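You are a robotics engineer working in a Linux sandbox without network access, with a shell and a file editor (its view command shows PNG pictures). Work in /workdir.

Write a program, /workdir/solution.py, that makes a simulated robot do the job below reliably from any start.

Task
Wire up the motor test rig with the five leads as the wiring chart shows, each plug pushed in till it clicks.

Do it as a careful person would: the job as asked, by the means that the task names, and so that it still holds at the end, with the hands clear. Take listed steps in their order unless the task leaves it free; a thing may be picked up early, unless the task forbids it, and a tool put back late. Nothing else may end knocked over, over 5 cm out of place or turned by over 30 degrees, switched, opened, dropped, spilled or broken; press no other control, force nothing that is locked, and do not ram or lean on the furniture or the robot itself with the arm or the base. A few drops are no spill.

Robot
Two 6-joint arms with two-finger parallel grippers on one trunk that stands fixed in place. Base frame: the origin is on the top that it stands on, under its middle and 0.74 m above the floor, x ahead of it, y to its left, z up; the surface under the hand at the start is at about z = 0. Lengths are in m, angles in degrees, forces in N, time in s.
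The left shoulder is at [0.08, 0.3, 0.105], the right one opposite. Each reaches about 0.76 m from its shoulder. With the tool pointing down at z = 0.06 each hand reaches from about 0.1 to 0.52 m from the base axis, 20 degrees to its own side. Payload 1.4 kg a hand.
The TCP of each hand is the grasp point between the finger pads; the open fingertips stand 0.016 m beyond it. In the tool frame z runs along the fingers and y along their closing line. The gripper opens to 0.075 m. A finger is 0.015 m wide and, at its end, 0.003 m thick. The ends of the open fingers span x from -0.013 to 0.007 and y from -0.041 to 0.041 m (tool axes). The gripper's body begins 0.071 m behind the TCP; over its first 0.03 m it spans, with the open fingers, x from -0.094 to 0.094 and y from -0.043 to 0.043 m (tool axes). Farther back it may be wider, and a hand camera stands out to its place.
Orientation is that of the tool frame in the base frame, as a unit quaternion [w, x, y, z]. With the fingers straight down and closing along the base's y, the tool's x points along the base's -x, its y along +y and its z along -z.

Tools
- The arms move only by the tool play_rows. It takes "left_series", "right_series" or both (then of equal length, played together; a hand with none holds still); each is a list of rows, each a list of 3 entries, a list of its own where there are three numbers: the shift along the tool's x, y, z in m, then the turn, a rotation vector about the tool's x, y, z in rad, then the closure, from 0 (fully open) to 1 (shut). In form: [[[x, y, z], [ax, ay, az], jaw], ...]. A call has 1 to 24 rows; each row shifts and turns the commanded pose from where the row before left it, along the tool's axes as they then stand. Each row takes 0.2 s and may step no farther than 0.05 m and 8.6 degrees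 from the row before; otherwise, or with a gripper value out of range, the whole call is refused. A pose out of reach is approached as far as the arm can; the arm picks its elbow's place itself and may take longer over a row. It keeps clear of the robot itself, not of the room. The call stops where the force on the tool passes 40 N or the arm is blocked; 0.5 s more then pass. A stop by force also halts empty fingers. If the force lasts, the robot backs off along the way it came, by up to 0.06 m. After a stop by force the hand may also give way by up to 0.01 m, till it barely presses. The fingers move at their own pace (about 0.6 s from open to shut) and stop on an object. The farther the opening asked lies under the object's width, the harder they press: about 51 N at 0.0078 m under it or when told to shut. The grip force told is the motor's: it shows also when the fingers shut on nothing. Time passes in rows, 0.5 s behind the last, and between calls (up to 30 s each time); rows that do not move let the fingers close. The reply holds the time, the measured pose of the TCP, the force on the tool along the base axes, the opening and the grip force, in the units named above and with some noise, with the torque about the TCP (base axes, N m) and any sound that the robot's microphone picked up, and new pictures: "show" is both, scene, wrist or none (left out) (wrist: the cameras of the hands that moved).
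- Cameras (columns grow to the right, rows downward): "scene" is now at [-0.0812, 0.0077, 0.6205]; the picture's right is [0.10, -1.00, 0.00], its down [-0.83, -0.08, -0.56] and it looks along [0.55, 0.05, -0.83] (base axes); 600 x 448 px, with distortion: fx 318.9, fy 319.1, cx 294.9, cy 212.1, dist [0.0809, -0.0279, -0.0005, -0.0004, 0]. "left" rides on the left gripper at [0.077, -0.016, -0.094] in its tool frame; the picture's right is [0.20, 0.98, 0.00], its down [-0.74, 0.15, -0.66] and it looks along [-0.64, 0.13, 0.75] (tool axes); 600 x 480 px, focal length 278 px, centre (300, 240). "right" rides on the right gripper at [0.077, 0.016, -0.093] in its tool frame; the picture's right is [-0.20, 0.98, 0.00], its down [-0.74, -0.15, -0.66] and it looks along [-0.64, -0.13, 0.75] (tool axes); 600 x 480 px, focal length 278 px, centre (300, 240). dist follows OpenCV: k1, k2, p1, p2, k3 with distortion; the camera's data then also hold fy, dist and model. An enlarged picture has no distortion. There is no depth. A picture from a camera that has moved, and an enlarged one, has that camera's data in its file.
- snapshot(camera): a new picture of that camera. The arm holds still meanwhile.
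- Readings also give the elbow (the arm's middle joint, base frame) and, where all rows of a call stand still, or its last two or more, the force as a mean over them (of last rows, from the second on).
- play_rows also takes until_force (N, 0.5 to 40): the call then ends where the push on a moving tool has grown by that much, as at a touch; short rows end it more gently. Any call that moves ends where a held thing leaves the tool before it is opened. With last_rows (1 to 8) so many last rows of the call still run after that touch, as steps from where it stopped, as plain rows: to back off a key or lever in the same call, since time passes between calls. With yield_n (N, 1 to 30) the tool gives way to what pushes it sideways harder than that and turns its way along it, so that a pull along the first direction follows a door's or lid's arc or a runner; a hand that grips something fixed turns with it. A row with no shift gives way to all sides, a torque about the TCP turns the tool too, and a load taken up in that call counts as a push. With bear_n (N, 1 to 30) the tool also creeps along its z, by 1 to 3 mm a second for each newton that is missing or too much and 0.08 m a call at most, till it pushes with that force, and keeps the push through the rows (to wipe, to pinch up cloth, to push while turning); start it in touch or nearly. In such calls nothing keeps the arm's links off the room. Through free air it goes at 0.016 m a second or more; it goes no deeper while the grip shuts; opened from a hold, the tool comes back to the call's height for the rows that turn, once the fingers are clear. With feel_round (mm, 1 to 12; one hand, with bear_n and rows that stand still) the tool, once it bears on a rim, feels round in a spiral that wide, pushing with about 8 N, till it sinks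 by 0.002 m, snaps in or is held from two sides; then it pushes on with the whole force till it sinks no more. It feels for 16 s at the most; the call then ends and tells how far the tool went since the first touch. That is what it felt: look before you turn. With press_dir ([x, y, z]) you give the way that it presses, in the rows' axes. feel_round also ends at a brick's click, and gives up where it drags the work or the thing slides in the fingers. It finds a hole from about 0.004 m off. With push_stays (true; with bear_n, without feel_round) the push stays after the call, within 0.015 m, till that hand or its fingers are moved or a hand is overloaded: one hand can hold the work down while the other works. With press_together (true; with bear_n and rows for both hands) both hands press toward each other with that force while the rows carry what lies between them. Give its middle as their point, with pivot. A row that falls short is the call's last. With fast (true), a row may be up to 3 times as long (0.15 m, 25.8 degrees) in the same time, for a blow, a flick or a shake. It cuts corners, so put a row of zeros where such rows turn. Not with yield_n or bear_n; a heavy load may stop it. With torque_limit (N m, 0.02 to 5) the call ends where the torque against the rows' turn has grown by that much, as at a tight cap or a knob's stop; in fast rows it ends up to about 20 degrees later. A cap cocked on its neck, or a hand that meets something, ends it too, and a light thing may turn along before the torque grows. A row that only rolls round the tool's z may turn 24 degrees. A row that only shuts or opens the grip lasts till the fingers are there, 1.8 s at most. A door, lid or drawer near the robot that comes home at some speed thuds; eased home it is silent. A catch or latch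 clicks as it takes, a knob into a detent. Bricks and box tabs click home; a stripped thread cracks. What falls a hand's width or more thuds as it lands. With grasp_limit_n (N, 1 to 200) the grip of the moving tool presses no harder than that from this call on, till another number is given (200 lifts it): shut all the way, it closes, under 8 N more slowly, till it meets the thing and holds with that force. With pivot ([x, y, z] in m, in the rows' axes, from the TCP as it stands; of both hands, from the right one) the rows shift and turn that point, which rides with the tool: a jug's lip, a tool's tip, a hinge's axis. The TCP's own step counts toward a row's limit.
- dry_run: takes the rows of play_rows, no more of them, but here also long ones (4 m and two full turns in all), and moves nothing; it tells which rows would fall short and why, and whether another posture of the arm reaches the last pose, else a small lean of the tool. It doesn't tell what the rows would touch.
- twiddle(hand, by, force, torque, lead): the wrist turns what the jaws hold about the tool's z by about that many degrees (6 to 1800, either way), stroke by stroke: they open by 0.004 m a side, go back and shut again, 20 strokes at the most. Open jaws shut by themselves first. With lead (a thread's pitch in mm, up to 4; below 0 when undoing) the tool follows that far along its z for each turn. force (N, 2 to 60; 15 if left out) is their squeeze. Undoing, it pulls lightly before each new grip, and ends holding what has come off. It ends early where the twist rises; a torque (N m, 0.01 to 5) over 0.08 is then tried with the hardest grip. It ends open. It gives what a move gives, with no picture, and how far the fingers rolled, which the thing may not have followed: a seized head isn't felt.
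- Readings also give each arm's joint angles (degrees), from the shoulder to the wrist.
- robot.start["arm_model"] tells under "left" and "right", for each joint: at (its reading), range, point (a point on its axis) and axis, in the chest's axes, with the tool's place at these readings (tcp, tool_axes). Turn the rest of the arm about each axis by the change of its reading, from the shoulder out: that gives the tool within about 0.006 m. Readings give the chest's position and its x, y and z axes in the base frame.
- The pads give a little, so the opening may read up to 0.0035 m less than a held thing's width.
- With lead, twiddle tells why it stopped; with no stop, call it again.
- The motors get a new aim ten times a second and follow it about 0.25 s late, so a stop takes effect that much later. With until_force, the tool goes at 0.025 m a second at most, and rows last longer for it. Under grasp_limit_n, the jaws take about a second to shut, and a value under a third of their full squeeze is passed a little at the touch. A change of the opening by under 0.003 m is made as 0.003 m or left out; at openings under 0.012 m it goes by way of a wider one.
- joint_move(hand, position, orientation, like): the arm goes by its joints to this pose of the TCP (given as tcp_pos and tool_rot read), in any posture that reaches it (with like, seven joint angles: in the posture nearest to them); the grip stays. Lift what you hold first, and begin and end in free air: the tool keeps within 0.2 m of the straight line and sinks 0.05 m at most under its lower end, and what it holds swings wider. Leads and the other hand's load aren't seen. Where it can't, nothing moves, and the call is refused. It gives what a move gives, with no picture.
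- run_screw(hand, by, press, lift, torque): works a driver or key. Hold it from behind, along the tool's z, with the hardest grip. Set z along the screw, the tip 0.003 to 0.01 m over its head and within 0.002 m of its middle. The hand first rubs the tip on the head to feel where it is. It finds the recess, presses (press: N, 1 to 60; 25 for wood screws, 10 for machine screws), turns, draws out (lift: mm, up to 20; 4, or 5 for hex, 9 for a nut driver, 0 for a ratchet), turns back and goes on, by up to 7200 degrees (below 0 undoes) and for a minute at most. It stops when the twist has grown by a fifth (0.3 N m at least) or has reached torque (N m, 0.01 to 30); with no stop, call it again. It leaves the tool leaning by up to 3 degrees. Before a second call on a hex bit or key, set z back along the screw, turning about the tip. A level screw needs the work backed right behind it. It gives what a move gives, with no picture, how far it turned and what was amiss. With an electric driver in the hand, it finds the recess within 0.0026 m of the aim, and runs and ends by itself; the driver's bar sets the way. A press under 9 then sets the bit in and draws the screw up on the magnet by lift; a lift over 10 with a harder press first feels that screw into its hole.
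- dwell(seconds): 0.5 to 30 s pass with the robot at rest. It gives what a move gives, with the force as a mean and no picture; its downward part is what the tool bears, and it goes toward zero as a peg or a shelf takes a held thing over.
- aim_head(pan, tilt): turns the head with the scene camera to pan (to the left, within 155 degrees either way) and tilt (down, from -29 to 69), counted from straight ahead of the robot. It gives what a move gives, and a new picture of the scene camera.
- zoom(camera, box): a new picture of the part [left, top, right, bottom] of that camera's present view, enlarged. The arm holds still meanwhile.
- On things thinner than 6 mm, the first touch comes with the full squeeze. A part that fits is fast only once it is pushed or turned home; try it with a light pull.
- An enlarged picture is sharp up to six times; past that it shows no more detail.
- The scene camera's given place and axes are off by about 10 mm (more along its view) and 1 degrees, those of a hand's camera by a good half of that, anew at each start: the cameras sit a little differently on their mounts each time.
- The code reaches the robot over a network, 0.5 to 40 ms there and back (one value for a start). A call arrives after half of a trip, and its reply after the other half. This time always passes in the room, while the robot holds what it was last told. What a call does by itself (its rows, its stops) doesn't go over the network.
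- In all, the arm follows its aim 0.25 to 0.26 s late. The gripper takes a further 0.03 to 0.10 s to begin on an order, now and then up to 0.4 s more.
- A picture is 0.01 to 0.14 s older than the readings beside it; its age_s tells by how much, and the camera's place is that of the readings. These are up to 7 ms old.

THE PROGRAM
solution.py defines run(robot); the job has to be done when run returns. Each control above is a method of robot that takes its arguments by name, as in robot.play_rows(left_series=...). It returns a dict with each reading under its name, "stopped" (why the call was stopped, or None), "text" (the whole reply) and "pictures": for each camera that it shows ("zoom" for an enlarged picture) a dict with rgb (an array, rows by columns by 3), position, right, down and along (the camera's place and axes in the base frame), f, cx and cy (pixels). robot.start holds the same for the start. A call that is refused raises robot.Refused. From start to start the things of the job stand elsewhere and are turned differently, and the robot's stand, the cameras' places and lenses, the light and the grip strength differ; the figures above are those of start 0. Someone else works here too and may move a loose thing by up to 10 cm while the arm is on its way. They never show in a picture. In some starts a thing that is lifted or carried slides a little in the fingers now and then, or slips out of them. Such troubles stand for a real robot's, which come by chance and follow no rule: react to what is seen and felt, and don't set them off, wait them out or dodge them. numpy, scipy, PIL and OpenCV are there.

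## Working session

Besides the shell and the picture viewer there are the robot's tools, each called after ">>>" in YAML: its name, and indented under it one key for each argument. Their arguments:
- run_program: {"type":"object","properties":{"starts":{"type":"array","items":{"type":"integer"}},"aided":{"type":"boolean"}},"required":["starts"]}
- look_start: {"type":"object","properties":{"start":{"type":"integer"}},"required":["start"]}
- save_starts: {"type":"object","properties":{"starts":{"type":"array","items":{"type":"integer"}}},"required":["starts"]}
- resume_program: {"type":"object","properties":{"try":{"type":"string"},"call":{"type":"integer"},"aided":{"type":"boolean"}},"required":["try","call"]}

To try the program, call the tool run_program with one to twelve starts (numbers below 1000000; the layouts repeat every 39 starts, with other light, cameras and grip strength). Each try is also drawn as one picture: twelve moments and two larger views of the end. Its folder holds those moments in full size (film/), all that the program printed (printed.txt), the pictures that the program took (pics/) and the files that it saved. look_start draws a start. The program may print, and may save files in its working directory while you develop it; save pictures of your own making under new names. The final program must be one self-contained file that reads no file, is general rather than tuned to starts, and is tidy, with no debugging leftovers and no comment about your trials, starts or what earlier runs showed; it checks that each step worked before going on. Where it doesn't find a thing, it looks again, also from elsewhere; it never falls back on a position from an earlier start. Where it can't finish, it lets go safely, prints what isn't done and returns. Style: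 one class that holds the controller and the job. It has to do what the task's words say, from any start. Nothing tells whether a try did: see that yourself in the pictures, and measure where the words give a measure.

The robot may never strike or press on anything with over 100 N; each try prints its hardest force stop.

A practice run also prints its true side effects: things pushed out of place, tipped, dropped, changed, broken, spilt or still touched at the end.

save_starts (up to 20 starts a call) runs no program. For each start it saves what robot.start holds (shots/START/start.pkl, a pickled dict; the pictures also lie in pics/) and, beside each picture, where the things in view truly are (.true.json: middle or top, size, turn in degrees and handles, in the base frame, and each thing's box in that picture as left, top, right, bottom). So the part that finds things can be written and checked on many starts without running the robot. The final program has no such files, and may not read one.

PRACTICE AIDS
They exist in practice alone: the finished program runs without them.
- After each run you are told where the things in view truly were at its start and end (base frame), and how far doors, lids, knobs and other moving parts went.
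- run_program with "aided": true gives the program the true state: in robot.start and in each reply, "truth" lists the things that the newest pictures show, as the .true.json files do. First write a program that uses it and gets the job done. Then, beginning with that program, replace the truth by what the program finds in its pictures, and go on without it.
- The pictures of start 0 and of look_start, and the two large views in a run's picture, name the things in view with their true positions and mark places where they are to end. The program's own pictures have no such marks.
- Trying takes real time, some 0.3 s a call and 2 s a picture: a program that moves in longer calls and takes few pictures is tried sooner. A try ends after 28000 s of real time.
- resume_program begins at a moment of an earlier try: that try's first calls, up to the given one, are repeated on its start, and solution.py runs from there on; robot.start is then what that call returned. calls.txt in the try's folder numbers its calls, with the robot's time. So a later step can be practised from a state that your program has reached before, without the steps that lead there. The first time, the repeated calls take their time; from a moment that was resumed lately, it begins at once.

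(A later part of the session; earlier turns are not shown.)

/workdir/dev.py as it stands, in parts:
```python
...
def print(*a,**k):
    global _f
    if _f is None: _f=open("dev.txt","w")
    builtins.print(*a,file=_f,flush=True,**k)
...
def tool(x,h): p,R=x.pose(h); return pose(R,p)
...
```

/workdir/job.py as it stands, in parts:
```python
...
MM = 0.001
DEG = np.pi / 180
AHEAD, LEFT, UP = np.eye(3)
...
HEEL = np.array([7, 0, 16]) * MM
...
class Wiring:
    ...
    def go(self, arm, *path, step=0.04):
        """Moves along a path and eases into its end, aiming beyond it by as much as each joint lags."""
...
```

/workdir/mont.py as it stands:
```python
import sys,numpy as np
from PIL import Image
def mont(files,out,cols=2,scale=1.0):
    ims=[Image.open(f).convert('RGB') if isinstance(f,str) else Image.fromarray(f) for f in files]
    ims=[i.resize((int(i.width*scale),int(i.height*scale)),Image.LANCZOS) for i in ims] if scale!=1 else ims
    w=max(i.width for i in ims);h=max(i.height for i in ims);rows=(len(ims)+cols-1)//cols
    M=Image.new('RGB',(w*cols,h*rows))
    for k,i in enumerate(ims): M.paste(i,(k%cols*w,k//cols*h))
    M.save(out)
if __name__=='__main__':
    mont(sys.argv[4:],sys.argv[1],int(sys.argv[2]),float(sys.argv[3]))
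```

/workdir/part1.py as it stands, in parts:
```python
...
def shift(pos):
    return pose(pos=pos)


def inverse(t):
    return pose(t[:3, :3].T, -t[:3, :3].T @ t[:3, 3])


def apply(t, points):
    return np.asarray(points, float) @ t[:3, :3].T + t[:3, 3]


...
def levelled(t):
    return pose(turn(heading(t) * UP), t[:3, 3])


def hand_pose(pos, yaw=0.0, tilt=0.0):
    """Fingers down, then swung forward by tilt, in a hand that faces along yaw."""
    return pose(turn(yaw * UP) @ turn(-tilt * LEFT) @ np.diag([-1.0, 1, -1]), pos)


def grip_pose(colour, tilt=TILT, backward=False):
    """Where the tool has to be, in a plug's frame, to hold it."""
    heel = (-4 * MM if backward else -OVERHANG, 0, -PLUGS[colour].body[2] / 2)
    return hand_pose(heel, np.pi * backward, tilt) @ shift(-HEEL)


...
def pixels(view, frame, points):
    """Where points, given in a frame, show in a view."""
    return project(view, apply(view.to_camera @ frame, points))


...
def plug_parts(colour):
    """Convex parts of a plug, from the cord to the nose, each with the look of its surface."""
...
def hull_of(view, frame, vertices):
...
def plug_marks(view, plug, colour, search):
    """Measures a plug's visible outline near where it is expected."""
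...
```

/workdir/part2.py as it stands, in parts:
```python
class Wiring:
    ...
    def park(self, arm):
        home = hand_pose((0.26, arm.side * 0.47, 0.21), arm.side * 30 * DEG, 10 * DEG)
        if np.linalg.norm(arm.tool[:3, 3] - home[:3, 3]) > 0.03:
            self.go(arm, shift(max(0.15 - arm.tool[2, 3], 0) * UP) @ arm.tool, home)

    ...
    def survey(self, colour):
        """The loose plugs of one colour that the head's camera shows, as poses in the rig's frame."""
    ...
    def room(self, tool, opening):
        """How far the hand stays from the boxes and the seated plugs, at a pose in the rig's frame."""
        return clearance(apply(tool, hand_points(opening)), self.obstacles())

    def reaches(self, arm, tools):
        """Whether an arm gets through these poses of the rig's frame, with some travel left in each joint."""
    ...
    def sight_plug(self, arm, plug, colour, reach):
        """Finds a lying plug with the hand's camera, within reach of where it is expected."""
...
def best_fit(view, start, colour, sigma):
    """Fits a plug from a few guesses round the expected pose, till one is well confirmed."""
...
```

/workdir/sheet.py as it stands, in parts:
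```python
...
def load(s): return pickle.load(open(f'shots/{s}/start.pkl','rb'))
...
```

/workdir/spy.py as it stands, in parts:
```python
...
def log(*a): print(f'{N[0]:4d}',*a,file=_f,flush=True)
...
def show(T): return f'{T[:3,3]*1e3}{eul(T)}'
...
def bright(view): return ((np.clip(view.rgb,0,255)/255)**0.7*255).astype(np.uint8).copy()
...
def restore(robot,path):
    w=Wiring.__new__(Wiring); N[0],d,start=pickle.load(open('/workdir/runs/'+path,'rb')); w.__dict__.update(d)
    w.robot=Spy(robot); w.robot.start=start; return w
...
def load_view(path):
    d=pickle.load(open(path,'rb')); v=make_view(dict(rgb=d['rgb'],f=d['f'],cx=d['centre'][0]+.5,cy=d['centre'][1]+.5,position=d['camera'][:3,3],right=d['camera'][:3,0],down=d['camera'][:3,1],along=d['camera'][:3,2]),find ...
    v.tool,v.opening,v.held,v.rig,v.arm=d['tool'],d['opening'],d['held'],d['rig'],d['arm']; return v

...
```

View /workdir/m.png

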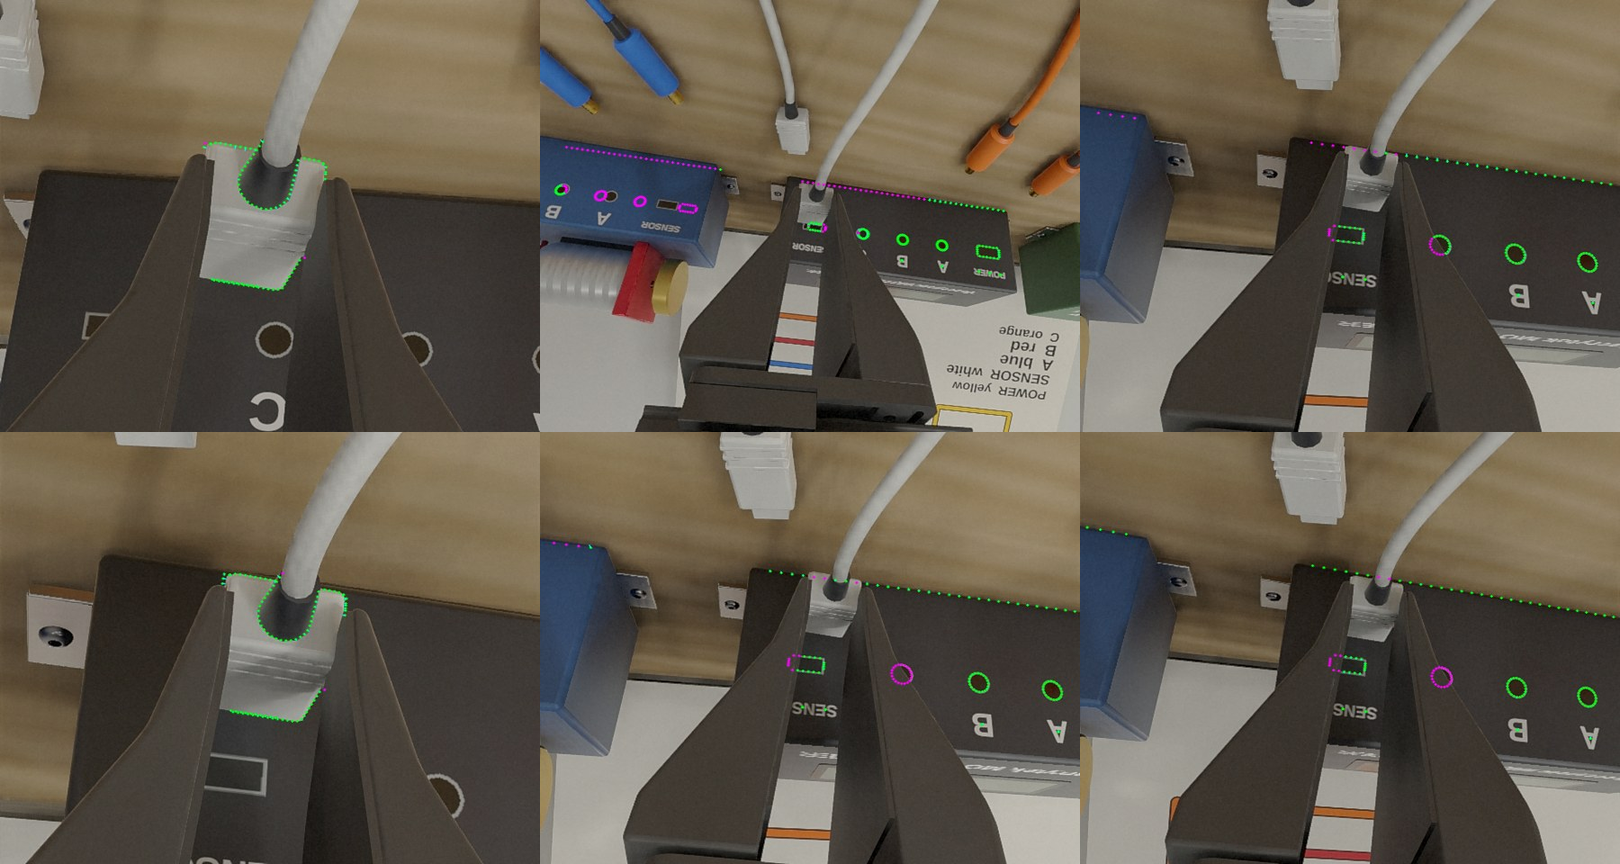

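```bash
cd /workdir && cat > t3.py <<'E'
import sys; sys.path.insert(0,'/workdir')
import os; os.chdir('/workdir/tmp')
from spy import *
from mont import mont
ims=[]
for n in (37,45,54):
    v=load_view(f'/workdir/runs/025_start0/views/{n:04d}.pkl')
    im=bright(v); ims.append(cv2.resize(im[100:400,150:450],None,fx=2,fy=2,interpolation=cv2.INTER_CUBIC))
mont(ims,'/workdir/m.png',3)
E
python3 t3.py; python3 - <<'E'
import json
d=json.load(open('/workdir/shots/0/pics/000_scene.true.json'))
L=d if isinstance(d,list) else list(d.values())[0]
for t in L:
    if 'white' in str(t) or 'yellow' in str(t): print(t)
E
```

```text
Traceback (most recent call last):
  File "<stdin>", line 4, in <module>
TypeError: 'float' object is not iterable
```

View /workdir/m.png

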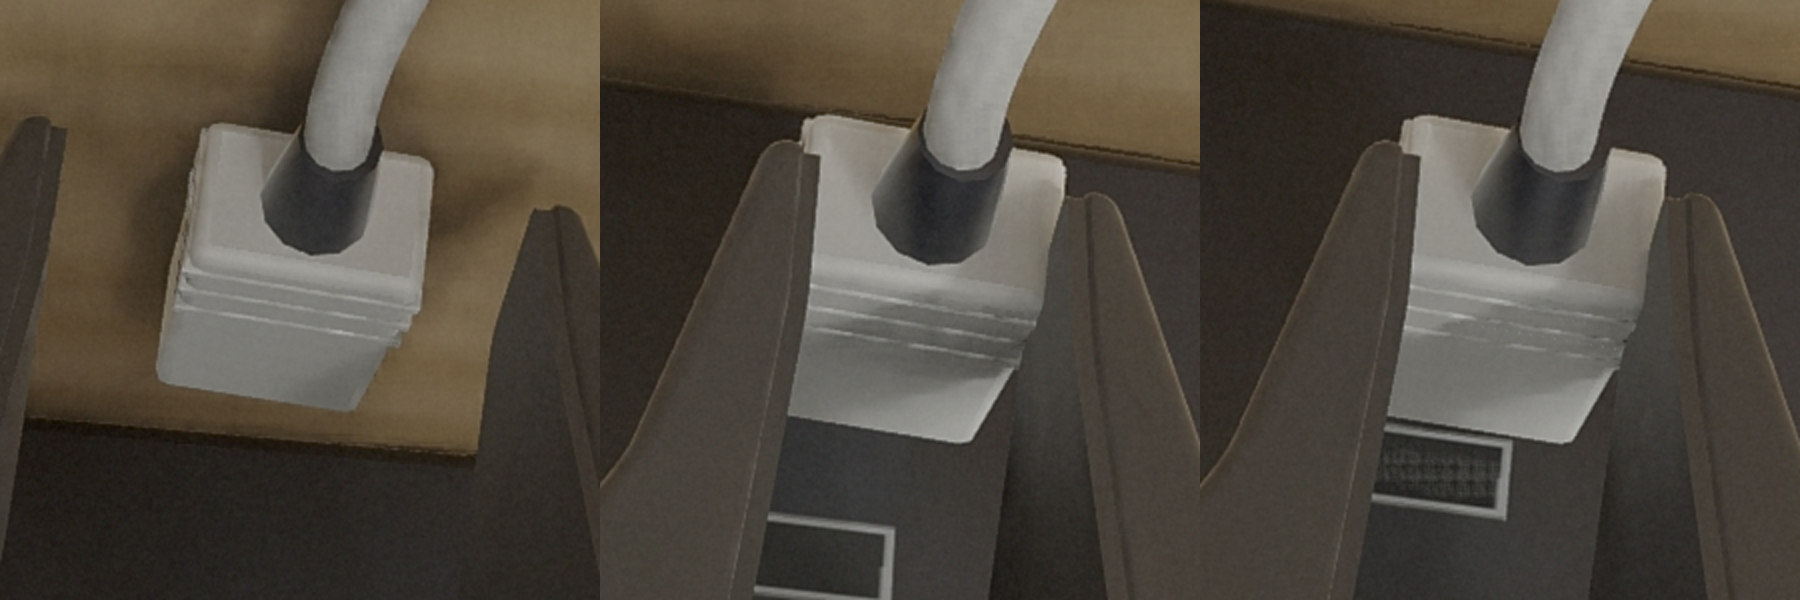

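```bash
cd /workdir && cat > t3.py <<'E'
import sys; sys.path.insert(0,'/workdir')
import os; os.chdir('/workdir/tmp')
from spy import *
from mont import mont
ims=[]
def overlay(v,T,colour,box,k=3):
    im=cv2.resize(bright(v)[box[1]:box[3],box[0]:box[2]],None,fx=k,fy=k,interpolation=cv2.INTER_CUBIC)
    for vert,look in plug_parts(colour):
        if look=='cord': continue
        h=hull_of(v,T,vert); uv=((h.uv-box[:2]+0.5)*k-0.5)*16
        cv2.polylines(im,[uv.astype(np.int32)],True,(0,255,0),1,cv2.LINE_AA,4)
    return im
G=inverse(grip_pose('white'))
for n,sig in ((37,(4,4,4,3,3,4)),(45,(3,1,3,1.5,5,1.5))):
    v=load_view(f'/workdir/runs/025_start0/views/{n:04d}.pkl')
    f=best_fit(v,v.tool@G@shift((0,0,-0.002)),'white',sig); print(show(inverse(G)@inverse(v.tool)@f.pose),f.agree)
    ims.append(overlay(v,f.pose,'white',(190,120,420,350),3.5))
mont(ims,'/workdir/m.png',2)
E
python3 t3.py; python3 - <<'E'
import json
d=json.load(open('/workdir/shots/0/pics/000_scene.true.json'))
for k,v in d.items():
    if isinstance(v,list):
        for t in v:
            if 'white' in str(t) or 'yellow' in str(t) or 'red' in str(t): print(str(t)[:300])
E
```

```text
[ 0.9  1.1 -2.8][ 0.3 -0.6 -0.1] 0.8597560975609756
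[-3.5 -1.6 -1.3][-0.6  0.5 -2.3] 0.8901098901098901
{'name': 'yellow lead', 'centre': [0.213, 0.294, 0.003], 'corners': [[0.158, 0.295, 0.002], [0.268, 0.239, 0.006], [0.29, 0.286, 0.006], [0.186, 0.341, 0.002]], 'top_z': 0.006, 'box': [148, 225, 208, 283]}
{'name': 'yellow plug', 'centre': [0.311, 0.276, 0.006], 'size': [0.018, 0.011, 0.032], 'yaw': -115.0, 'tilt': 90, 'foot_top_z': [0.0, 0.011], 'box': [189, 210, 204, 225]}
{'name': 'yellow plug', 'centre': [0.288, 0.229, 0.006], 'size': [0.018, 0.011, 0.032], 'yaw': -115.0, 'tilt': 90, 'foot_top_z': [0.0, 0.011], 'box': [207, 220, 222, 236]}
{'name': 'white lead', 'centre': [0.252, 0.032, 0.003], 'corners': [[0.198, 0.015, 0.002], [0.322, -0.005, 0.005], [0.328, 0.045, 0.005], [0.207, 0.063, 0.002]], 'top_z': 0.005, 'box': [281, 220, 321, 278]}
{'name': 'white plug', 'centre': [0.35, 0.04, 0.005], 'size': [0.015, 0.01, 0.032], 'yaw': -101.0, 'tilt': 90, 'foot_top_z': [0.0, 0.01], 'box': [297, 206, 306, 221]}
{'name': 'white plug', 'centre': [0.344, -0.008, 0.005], 'size': [0.015, 0.01, 0.032], 'yaw': -98.0, 'tilt': 90, 'foot_top_z': [0.0, 0.01], 'box': [317, 210, 326, 226]}
{'name': 'red lead', 'centre': [0.248, -0.228, 0.003], 'corners': [[0.199, -0.205, 0.002], [0.205, -0.265, 0.002], [0.325, -0.242, 0.006], [0.316, -0.19, 0.006]], 'top_z': 0.006, 'box': [404, 233, 450, 293]}
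{'name': 'red plug', 'centre': [0.339, -0.187, 0.006], 'size': [0.012, 0.012, 0.036], 'yaw': -80.0, 'tilt': 90, 'foot_top_z': [0.0, 0.012], 'box': [398, 218, 406, 235]}
{'name': 'red plug', 'centre': [0.347, -0.238, 0.006], 'size': [0.012, 0.012, 0.036], 'yaw': -80.0, 'tilt': 90, 'foot_top_z': [0.0, 0.012], 'box': [421, 217, 429, 234]}
```

View /workdir/m.png

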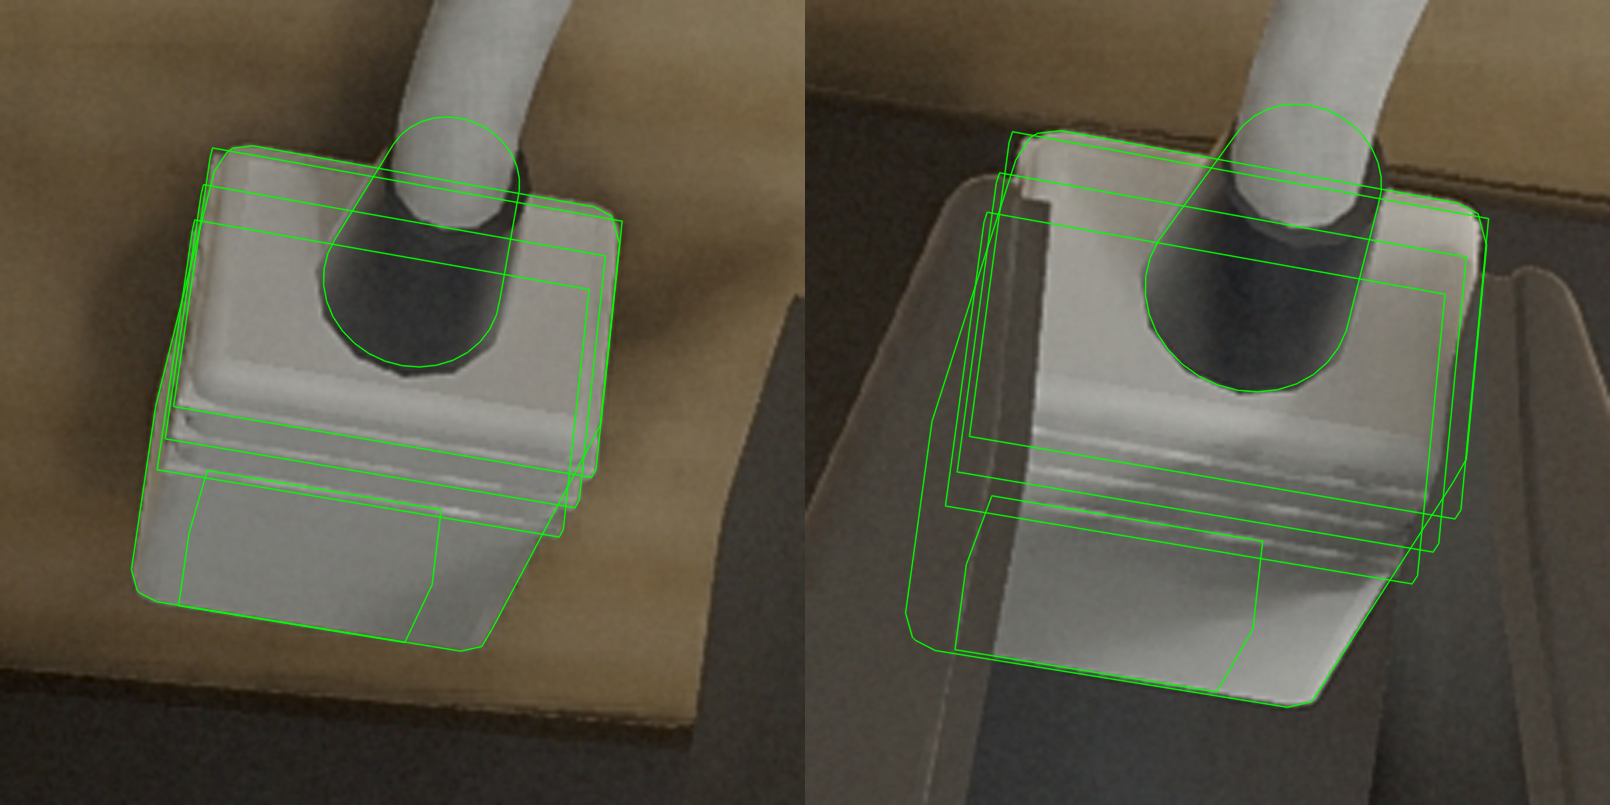

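```bash
cd /workdir && cat runs/025_start0/calls.txt | sed -n 24,29p | cut -c1-150; cat > solution.py <<'E'
import sys; sys.path.insert(0,'/workdir')
from spy import *
def run(robot):
    w=restore(robot,'025_start0/state_26.pkl'); out=[]
    for colour,arm in (('yellow',w.arms[0]),('orange',w.arms[0]),('white',w.arms[0]),('blue',w.arms[1]),('red',w.arms[1])):
        plugs=w.survey(colour); plug=arm.rig@levelled(plugs[0])
        for yaw,tilt,h in ((0,30,60),(0,30,15),(0,0,22),(0,-20,22),(50*-arm.side,20,22),(90*-arm.side,10,22),(90*-arm.side,35,30)):
            tool=plug@hand_pose((-0.012,0,h*MM+0.01*(yaw!=0)),yaw*DEG,tilt*DEG)@shift(-HEEL) if tilt!=30 else shift(h*MM*UP)@plug@grip_pose(colour)
            if not w.reaches(arm,[inverse(arm.rig)@tool]) or w.room(inverse(arm.rig)@tool,0.075)<0.008: log('skip',yaw,tilt); continue
            try:
                w.go(arm,shift(0.03*UP)@arm.tool,shift(0.03*UP)@tool,tool)
                plug=w.sight_plug(arm,plug,colour,0.02)
                v=w.look(arm,apply(plug,-13*MM*AHEAD),4); f=best_fit(v,plug,colour,(4,4,4,3,3,4))
                out.append((colour,N[0],f.pose,f.agree))
            except Setback as e: log(e)
        w.park(arm)
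    pickle.dump(out,open('shape.pkl','wb'))
E
```

```text
24 26.7 s play_rows
25 26.7 s zoom
26 31.1 s play_rows
27 31.2 s zoom
28 31.4 s zoom
29 31.6 s zoom
```

>>> resume_program:
  try: "runs/025_start0"
  call: 26
  aided: true

```text
start 0: the program ran to its end; ended at 48 s after 68 calls; force stops 0; side effects: none; picture: runs/026_start0/film.png
truly, at the start (base frame, m): yellow lead middle [0.213, 0.294, 0.003]; yellow plug middle [0.311, 0.276, 0.006], turned -115.0 degrees; yellow plug middle [0.288, 0.229, 0.006], turned -115.0 degrees; orange lead middle [0.239, 0.114, 0.003]; orange plug middle [0.341, 0.141, 0.006], turned -83.0 degrees; orange plug middle [0.328, 0.093, 0.006], turned -87.0 degrees; white lead middle [0.252, 0.032, 0.003]; white plug middle [0.35, 0.04, 0.005], turned -101.0 degrees; white plug middle [0.344, -0.008, 0.005], turned -98.0 degrees; blue lead middle [0.233, -0.132, 0.003]; blue plug middle [0.314, -0.073, 0.006], turned -68.0 degrees; blue plug middle [0.333, -0.121, 0.006], turned -68.0 degrees; red lead middle [0.248, -0.228, 0.003]; red plug middle [0.339, -0.187, 0.006], turned -80.0 degrees; red plug middle [0.347, -0.238, 0.006], turned -80.0 degrees; scrap tray middle [0.357, -0.42, 0.015], turned -90.0 degrees
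truly, at the end (base frame, m): yellow lead middle [0.213, 0.294, 0.003]; yellow plug middle [0.311, 0.276, 0.006], turned -115.0 degrees; yellow plug middle [0.288, 0.229, 0.006], turned -115.0 degrees; orange lead middle [0.239, 0.114, 0.003]; orange plug middle [0.341, 0.141, 0.006], turned -83.0 degrees; orange plug middle [0.328, 0.093, 0.006], turned -87.0 degrees; white lead middle [0.252, 0.032, 0.003]; white plug middle [0.35, 0.04, 0.005], turned -101.0 degrees; white plug middle [0.344, -0.008, 0.005], turned -98.0 degrees; blue lead middle [0.233, -0.132, 0.003]; blue plug middle [0.314, -0.073, 0.006], turned -68.0 degrees; blue plug middle [0.333, -0.121, 0.006], turned -68.0 degrees; red lead middle [0.248, -0.228, 0.003]; red plug middle [0.339, -0.187, 0.006], turned -80.0 degrees; red plug middle [0.347, -0.238, 0.006], turned -80.0 degrees; wheel nut middle [0.347, -0.6, 0.094], turned -90.0 degrees
```

```bash
cd /workdir && grep -E "skip|plug|survey|not" runs/026_start0/dev.txt | cut -c1-150 | head -50; python3 mont.py m.png 4 0.7 runs/026_start0/dbg/*_plug.jpg
```

```text
  29 survey yellow ['[-95.9 155.1   5.8][ -0.2   0.3 -25.6]', '[-73.6 202.2   5.7][  0.    0.7 -25.4]']
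  36 skip 0 -20
  40 skip -90 35
  43 survey orange ['[-54.5  22.5   5.1][0.1 2.3 3.7]', '[-42.3  71.7   5.2][-0.1  1.9  7. ]']
  50 skip 0 -20
  59 survey white ['[-32.8 -31.9   4.3][  1.3   1.1 -10.4]', '[-38.8 -79.9   4.3][ 0.6  1.4 -7.6]']
  64 skip 0 0
  64 skip 0 -20
  65 skip -50 20
  66 skip -90 10
  67 skip -90 35
  70 survey blue ['[ -50.2 -189.     5.1][-0.1  2.  21.8]', '[ -69.2 -140.8    5.1][ 0.   3.1 20.7]']
  75 skip 0 0
  76 skip 0 -20
  77 skip 50 20
  80 skip 90 35
  83 survey red ['[ -44.1 -256.5    4.5][-0.   3.2  9. ]', '[ -35.5 -307.7    4.4][-0.   3.2  8.7]']
  88 skip 0 0
  89 skip 0 -20
  90 skip 50 20Traceback (most recent call last):
  File "/workdir/mont.py", line 11, in <module>
    mont(sys.argv[4:],sys.argv[1],int(sys.argv[2]),float(sys.argv[3]))
    ~~~~^^^^^^^^^^^^^^^^^^^^^^^^^^^^^^^^^^^^^^^^^^^^^^^^^^^^^^^^^^^^^^
  File "/workdir/mont.py", line 4, in mont
    ims=[Image.open(f).convert('RGB') if isinstance(f,str) else Image.fromarray(f) for f in files]
         ~~~~~~~~~~^^^
    fp = builtins.open(filename, "rb")
FileNotFoundError: [Errno 2] No such file or directory: 'runs/026_start0/dbg/*_plug.jpg'
```

View /workdir/m.png

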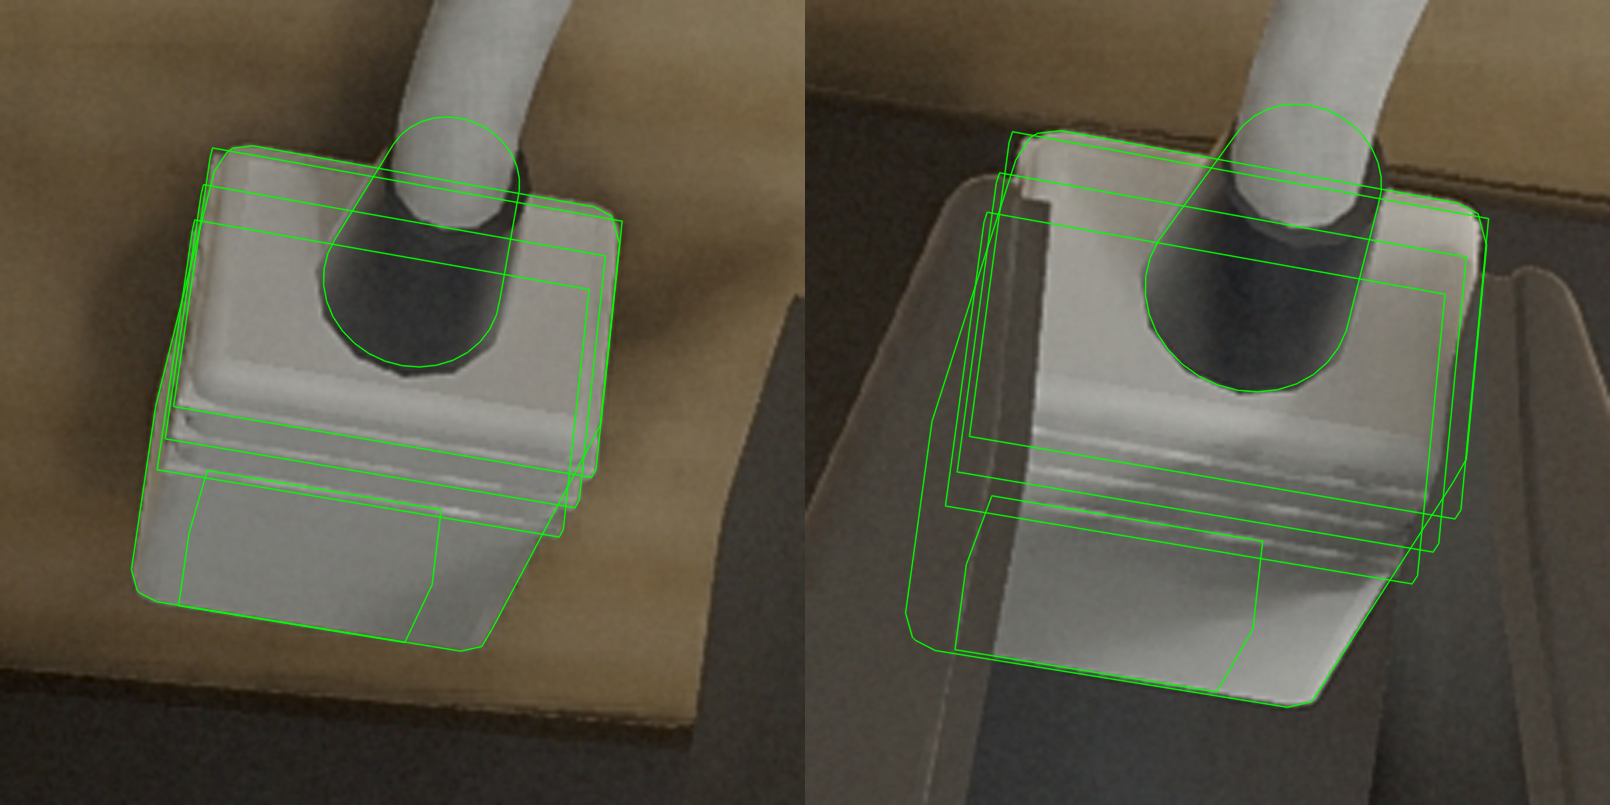

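```bash
cd /workdir && cat > t4.py <<'E'
import sys; sys.path.insert(0,'/workdir')
import os; os.chdir('/workdir/tmp')
from spy import *
from mont import mont
from scipy.optimize import least_squares
data=[(c,load_view(f'/workdir/runs/026_start0/views/{n:04d}.pkl'),T,a,n) for c,n,T,a in pickle.load(open('/workdir/runs/026_start0/shape.pkl','rb'))]
for c,v,T,a,n in data: print(c,n,show(T),round(a,2))
def overlay(v,T,colour,k=1.5,half=150):
    c=pixels(v,T,np.array([-0.013,0,0])).astype(int); c=np.clip(c,half,np.array([600,480])-half); box=np.r_[c-half,c+half]
    im=cv2.resize(bright(v)[box[1]:box[3],box[0]:box[2]],None,fx=k,fy=k,interpolation=cv2.INTER_CUBIC)
    m=plug_marks(v,T,colour,0.5*MM)
    for p in pixels(v,T,m.points): cv2.circle(im,tuple((((p-box[:2]+0.5)*k-0.5)*16).astype(int).tolist()),10,(0,255,0),-1,cv2.LINE_AA,4)
    return im
if __name__=='__main__': mont([overlay(v,T,c,1.3,170) for c,v,T,a,n in data],'/workdir/m.png',4)
E
python3 t4.py
```

```text
Traceback (most recent call last):
  File "/workdir/t4.py", line 14, in <module>
    if __name__=='__main__': mont([overlay(v,T,c,1.3,170) for c,v,T,a,n in data],'/workdir/m.png',4)
                             ~~~~^^^^^^^^^^^^^^^^^^^^^^^^^^^^^^^^^^^^^^^^^^^^^^^^^^^^^^^^^^^^^^^^^^^
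  File "/workdir/mont.py", line 6, in mont
    w=max(i.width for i in ims);h=max(i.height for i in ims);rows=(len(ims)+cols-1)//cols
ValueError: max() iterable argument is empty
```

View /workdir/m.png

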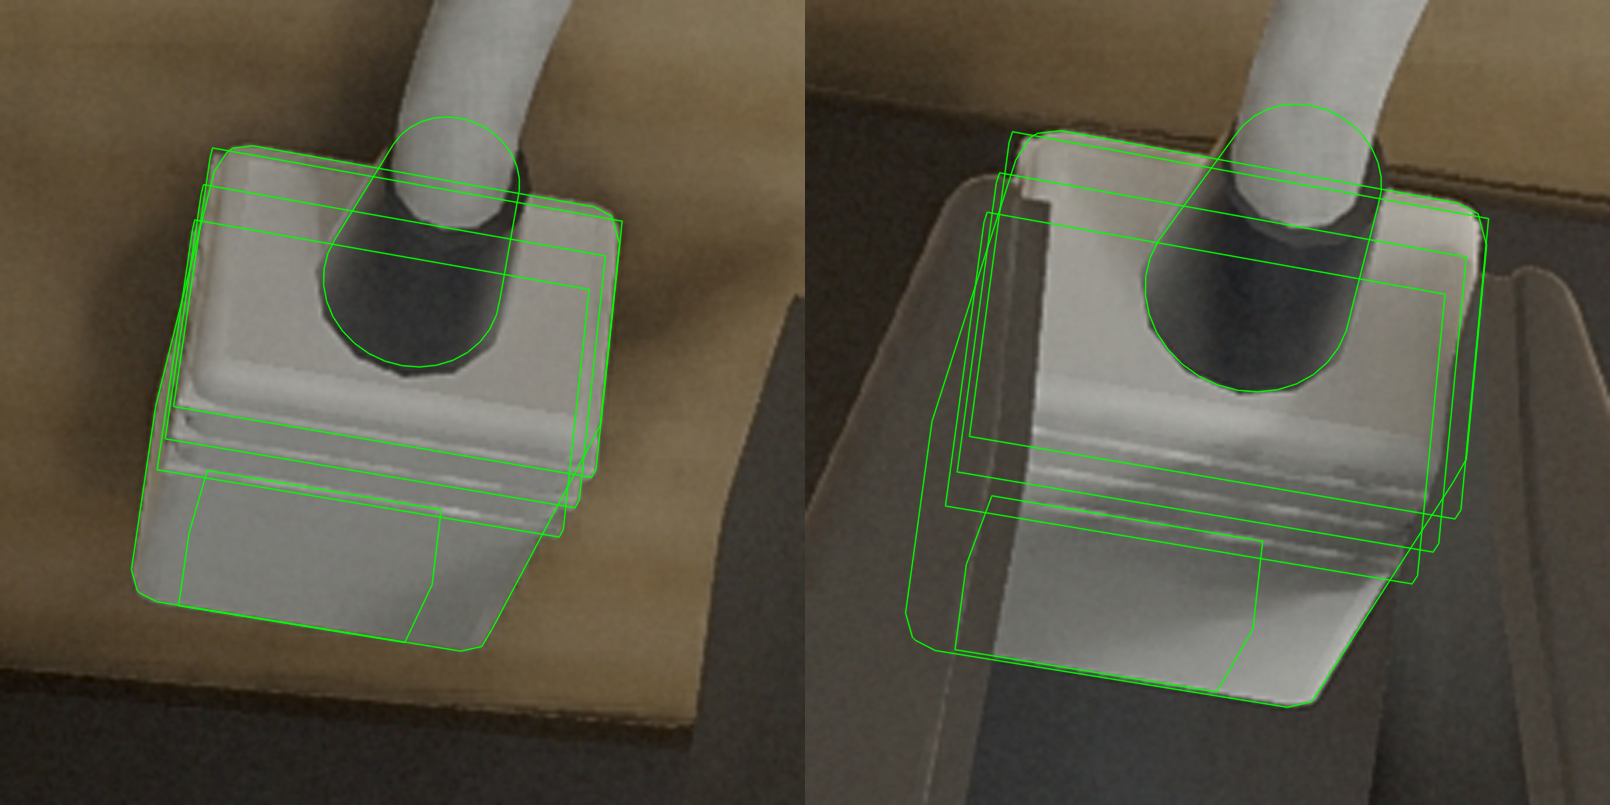

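```bash
cd /workdir && cut -c1-170 runs/026_start0/dev.txt | head -30; cat runs/026_start0/calls.txt | sed -n 27,40p
```

```text
  29 survey yellow ['[-95.9 155.1   5.8][ -0.2   0.3 -25.6]', '[-73.6 202.2   5.7][  0.    0.7 -25.4]']
  31    # ['left hand out of reach, approached as far as the arm can: row 1 (row 1: joint 4 at its end (1 is at the shoulder); short by 0.026 m and 0.0 degrees)']
  31 the left arm was stopped: out of reach
  33    # ['left hand out of reach, approached as far as the arm can: row 1 (row 1: joint 4 at its end (1 is at the shoulder); short by 0.03 m and 0.0 degrees)']
  33 the left arm was stopped: out of reach
  35    # ['left hand out of reach, approached as far as the arm can: row 1 (row 1: joint 4 at its end (1 is at the shoulder); short by 0.03 m and 0.0 degrees)']
  35 the left arm was stopped: out of reach
  36 skip 0 -20
  38    # ['left hand out of reach, approached as far as the arm can: row 1 (row 1: joint 4 at its end (1 is at the shoulder); short by 0.03 m and 0.0 degrees)']
  38 the left arm was stopped: out of reach
  40    # ['left hand out of reach, approached as far as the arm can: row 1 (row 1: joint 4 at its end (1 is at the shoulder); short by 0.028 m and 0.0 degrees)']
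  40 the left arm was stopped: out of reach
  40 skip -90 35
  43 survey orange ['[-54.5  22.5   5.1][0.1 2.3 3.7]', '[-42.3  71.7   5.2][-0.1  1.9  7. ]']
  45    # ['left hand out of reach, approached as far as the arm can: row 1 (row 1: joint 4 at its end (1 is at the shoulder); short by 0.029 m and 0.0 degrees)']
  45 the left arm was stopped: out of reach
  47    # ['left hand out of reach, approached as far as the arm can: row 1 (row 1: joint 4 at its end (1 is at the shoulder); short by 0.028 m and 0.0 degrees)']
  47 the left arm was stopped: out of reach
  49    # ['left hand out of reach, approached as far as the arm can: row 1 (row 1: joint 4 at its end (1 is at the shoulder); short by 0.03 m and 0.0 degrees)']
  49 the left arm was stopped: out of reach
  50 skip 0 -20
  52    # ['left hand out of reach, approached as far as the arm can: row 1 (row 1: joint 4 at its end (1 is at the shoulder); short by 0.03 m and 0.0 degrees)']
  52 the left arm was stopped: out of reach
  54    # ['left hand out of reach, approached as far as the arm can: row 1 (row 1: joint 4 at its end (1 is at the shoulder); short by 0.03 m and 0.0 degrees)']
  54 the left arm was stopped: out of reach
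  56    # ['left hand out of reach, approached as far as the arm can: row 1 (row 1: joint 4 at its end (1 is at the shoulder); short by 0.028 m and 0.0 degrees)']
  56 the left arm was stopped: out of reach
  59 survey white ['[-32.8 -31.9   4.3][  1.3   1.1 -10.4]', '[-38.8 -79.9   4.3][ 0.6  1.4 -7.6]']
  61    # ['left hand out of reach, approached as far as the arm can: row 1 (row 1: joint 4 at its end (1 is at the shoulder); short by 0.03 m and 0.0 degrees)']
  61 the left arm was stopped: out of reach
27 31.2 s zoom
28 31.3 s zoom
29 31.5 s zoom
30 31.5 s dry_run
31 32.3 s play_rows
32 32.3 s dry_run
33 33.0 s play_rows
34 33.0 s dry_run
35 33.7 s play_rows
36 33.8 s dry_run
37 33.8 s dry_run
38 34.5 s play_rows
39 34.5 s dry_run
40 35.2 s play_rows
```

```bash
cd /workdir && sed -i 's|w.go(arm,shift(0.03\*UP)@arm.tool,shift(0.03\*UP)@tool,tool)|w.go(arm,shift(max(0.12-arm.tool[2,3],0)*UP)@arm.tool,shift(max(0.12-tool[2,3],0)*UP)@tool,tool)|; s/(0,-20,22)/(0,15,22)/; s/(0,0,22)/(0,0,35)/; s/<0.008/<0.005/' solution.py && grep -n "w.go" solution.py
```

```text
11:                w.go(arm,shift(max(0.12-arm.tool[2,3],0)*UP)@arm.tool,shift(max(0.12-tool[2,3],0)*UP)@tool,tool)
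```

>>> resume_program:
  try: "runs/025_start0"
  call: 26
  aided: true

```text
start 0: the program ran to its end; ended at 123 s after 115 calls; force stops 0; side effects: none; picture: runs/027_start0/film.png
truly, at the start (base frame, m): yellow lead middle [0.213, 0.294, 0.003]; yellow plug middle [0.311, 0.276, 0.006], turned -115.0 degrees; yellow plug middle [0.288, 0.229, 0.006], turned -115.0 degrees; orange lead middle [0.239, 0.114, 0.003]; orange plug middle [0.341, 0.141, 0.006], turned -83.0 degrees; orange plug middle [0.328, 0.093, 0.006], turned -87.0 degrees; white lead middle [0.252, 0.032, 0.003]; white plug middle [0.35, 0.04, 0.005], turned -101.0 degrees; white plug middle [0.344, -0.008, 0.005], turned -98.0 degrees; blue lead middle [0.233, -0.132, 0.003]; blue plug middle [0.314, -0.073, 0.006], turned -68.0 degrees; blue plug middle [0.333, -0.121, 0.006], turned -68.0 degrees; red lead middle [0.248, -0.228, 0.003]; red plug middle [0.339, -0.187, 0.006], turned -80.0 degrees; red plug middle [0.347, -0.238, 0.006], turned -80.0 degrees; scrap tray middle [0.357, -0.42, 0.015], turned -90.0 degrees
truly, at the end (base frame, m): yellow lead middle [0.213, 0.294, 0.003]; yellow plug middle [0.311, 0.276, 0.006], turned -115.0 degrees; yellow plug middle [0.288, 0.229, 0.006], turned -115.0 degrees; orange lead middle [0.239, 0.114, 0.003]; orange plug middle [0.341, 0.141, 0.006], turned -83.0 degrees; orange plug middle [0.328, 0.093, 0.006], turned -87.0 degrees; white lead middle [0.252, 0.032, 0.003]; white plug middle [0.35, 0.04, 0.005], turned -101.0 degrees; white plug middle [0.344, -0.008, 0.005], turned -98.0 degrees; blue lead middle [0.233, -0.132, 0.003]; blue plug middle [0.314, -0.073, 0.006], turned -68.0 degrees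; blue plug middle [0.333, -0.121, 0.006], turned -68.0 degrees; red lead middle [0.248, -0.228, 0.003]; red plug middle [0.339, -0.187, 0.006], turned -80.0 degrees; red plug middle [0.347, -0.238, 0.006], turned -80.0 degrees; wheel nut middle [0.347, -0.6, 0.094], turned -90.0 degrees
```

```bash
cd /workdir && sed -i 's/026_start0/027_start0/g' t4.py && python3 t4.py && echo ok
```

```text
yellow 33 [291.8 224.7   3.5][ -1.5   2.1 -26.9] 0.99
yellow 37 [291.4 225.5   3.5][ -0.9   1.9 -26.4] 0.94
yellow 41 [291.8 225.1   5.5][ -2.2   3.4 -25.9] 0.99
yellow 45 [292.  225.7   4.8][ -1.7   3.  -26.1] 0.97
yellow 49 [294.9 226.2   4.8][ -2.5   2.8 -27.7] 0.98
yellow 53 [296.4 224.8   5.2][ -1.9   2.3 -27.1] 0.96
orange 62 [331.2  92.6   2.3][0.  3.1 1.6] 0.93
orange 66 [332.5  94.1   2.2][0.  2.8 1.8] 0.94
orange 70 [332.3  93.3   7.5][0.  4.4 2.4] 0.89
orange 74 [331.8  92.7   5.3][-0.   3.3  1.9] 0.88
orange 78 [333.8  93.1   4. ][0.  3.2 0.6] 0.9
orange 82 [334.5  95.6   8. ][  0.1 -10.3  11.2] 0.79
orange 86 [336.8  93.3   2.5][0.  2.6 0.1] 0.84
white 94 [352.   39.3   3.2][ -0.6   3.2 -12.2] 0.95
white 98 [353.6  40.9   3.1][ -0.8   2.7 -11.9] 0.92
blue 111 [ 339.4 -120.1    4.8][-0.   1.3 15.8] 0.9
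blue 115 [ 339.7 -120.3    4.8][ 0.   0.8 15.8] 0.9
blue 122 [ 336.5 -126.7    6.3][ 0.  -1.6 14.7] 0.88
red 131 [ 346.2 -188.2    4.1][0.  1.2 4. ] 0.93
red 135 [ 346.3 -187.6    4.2][0.  0.7 3.9] 0.9
ok
```

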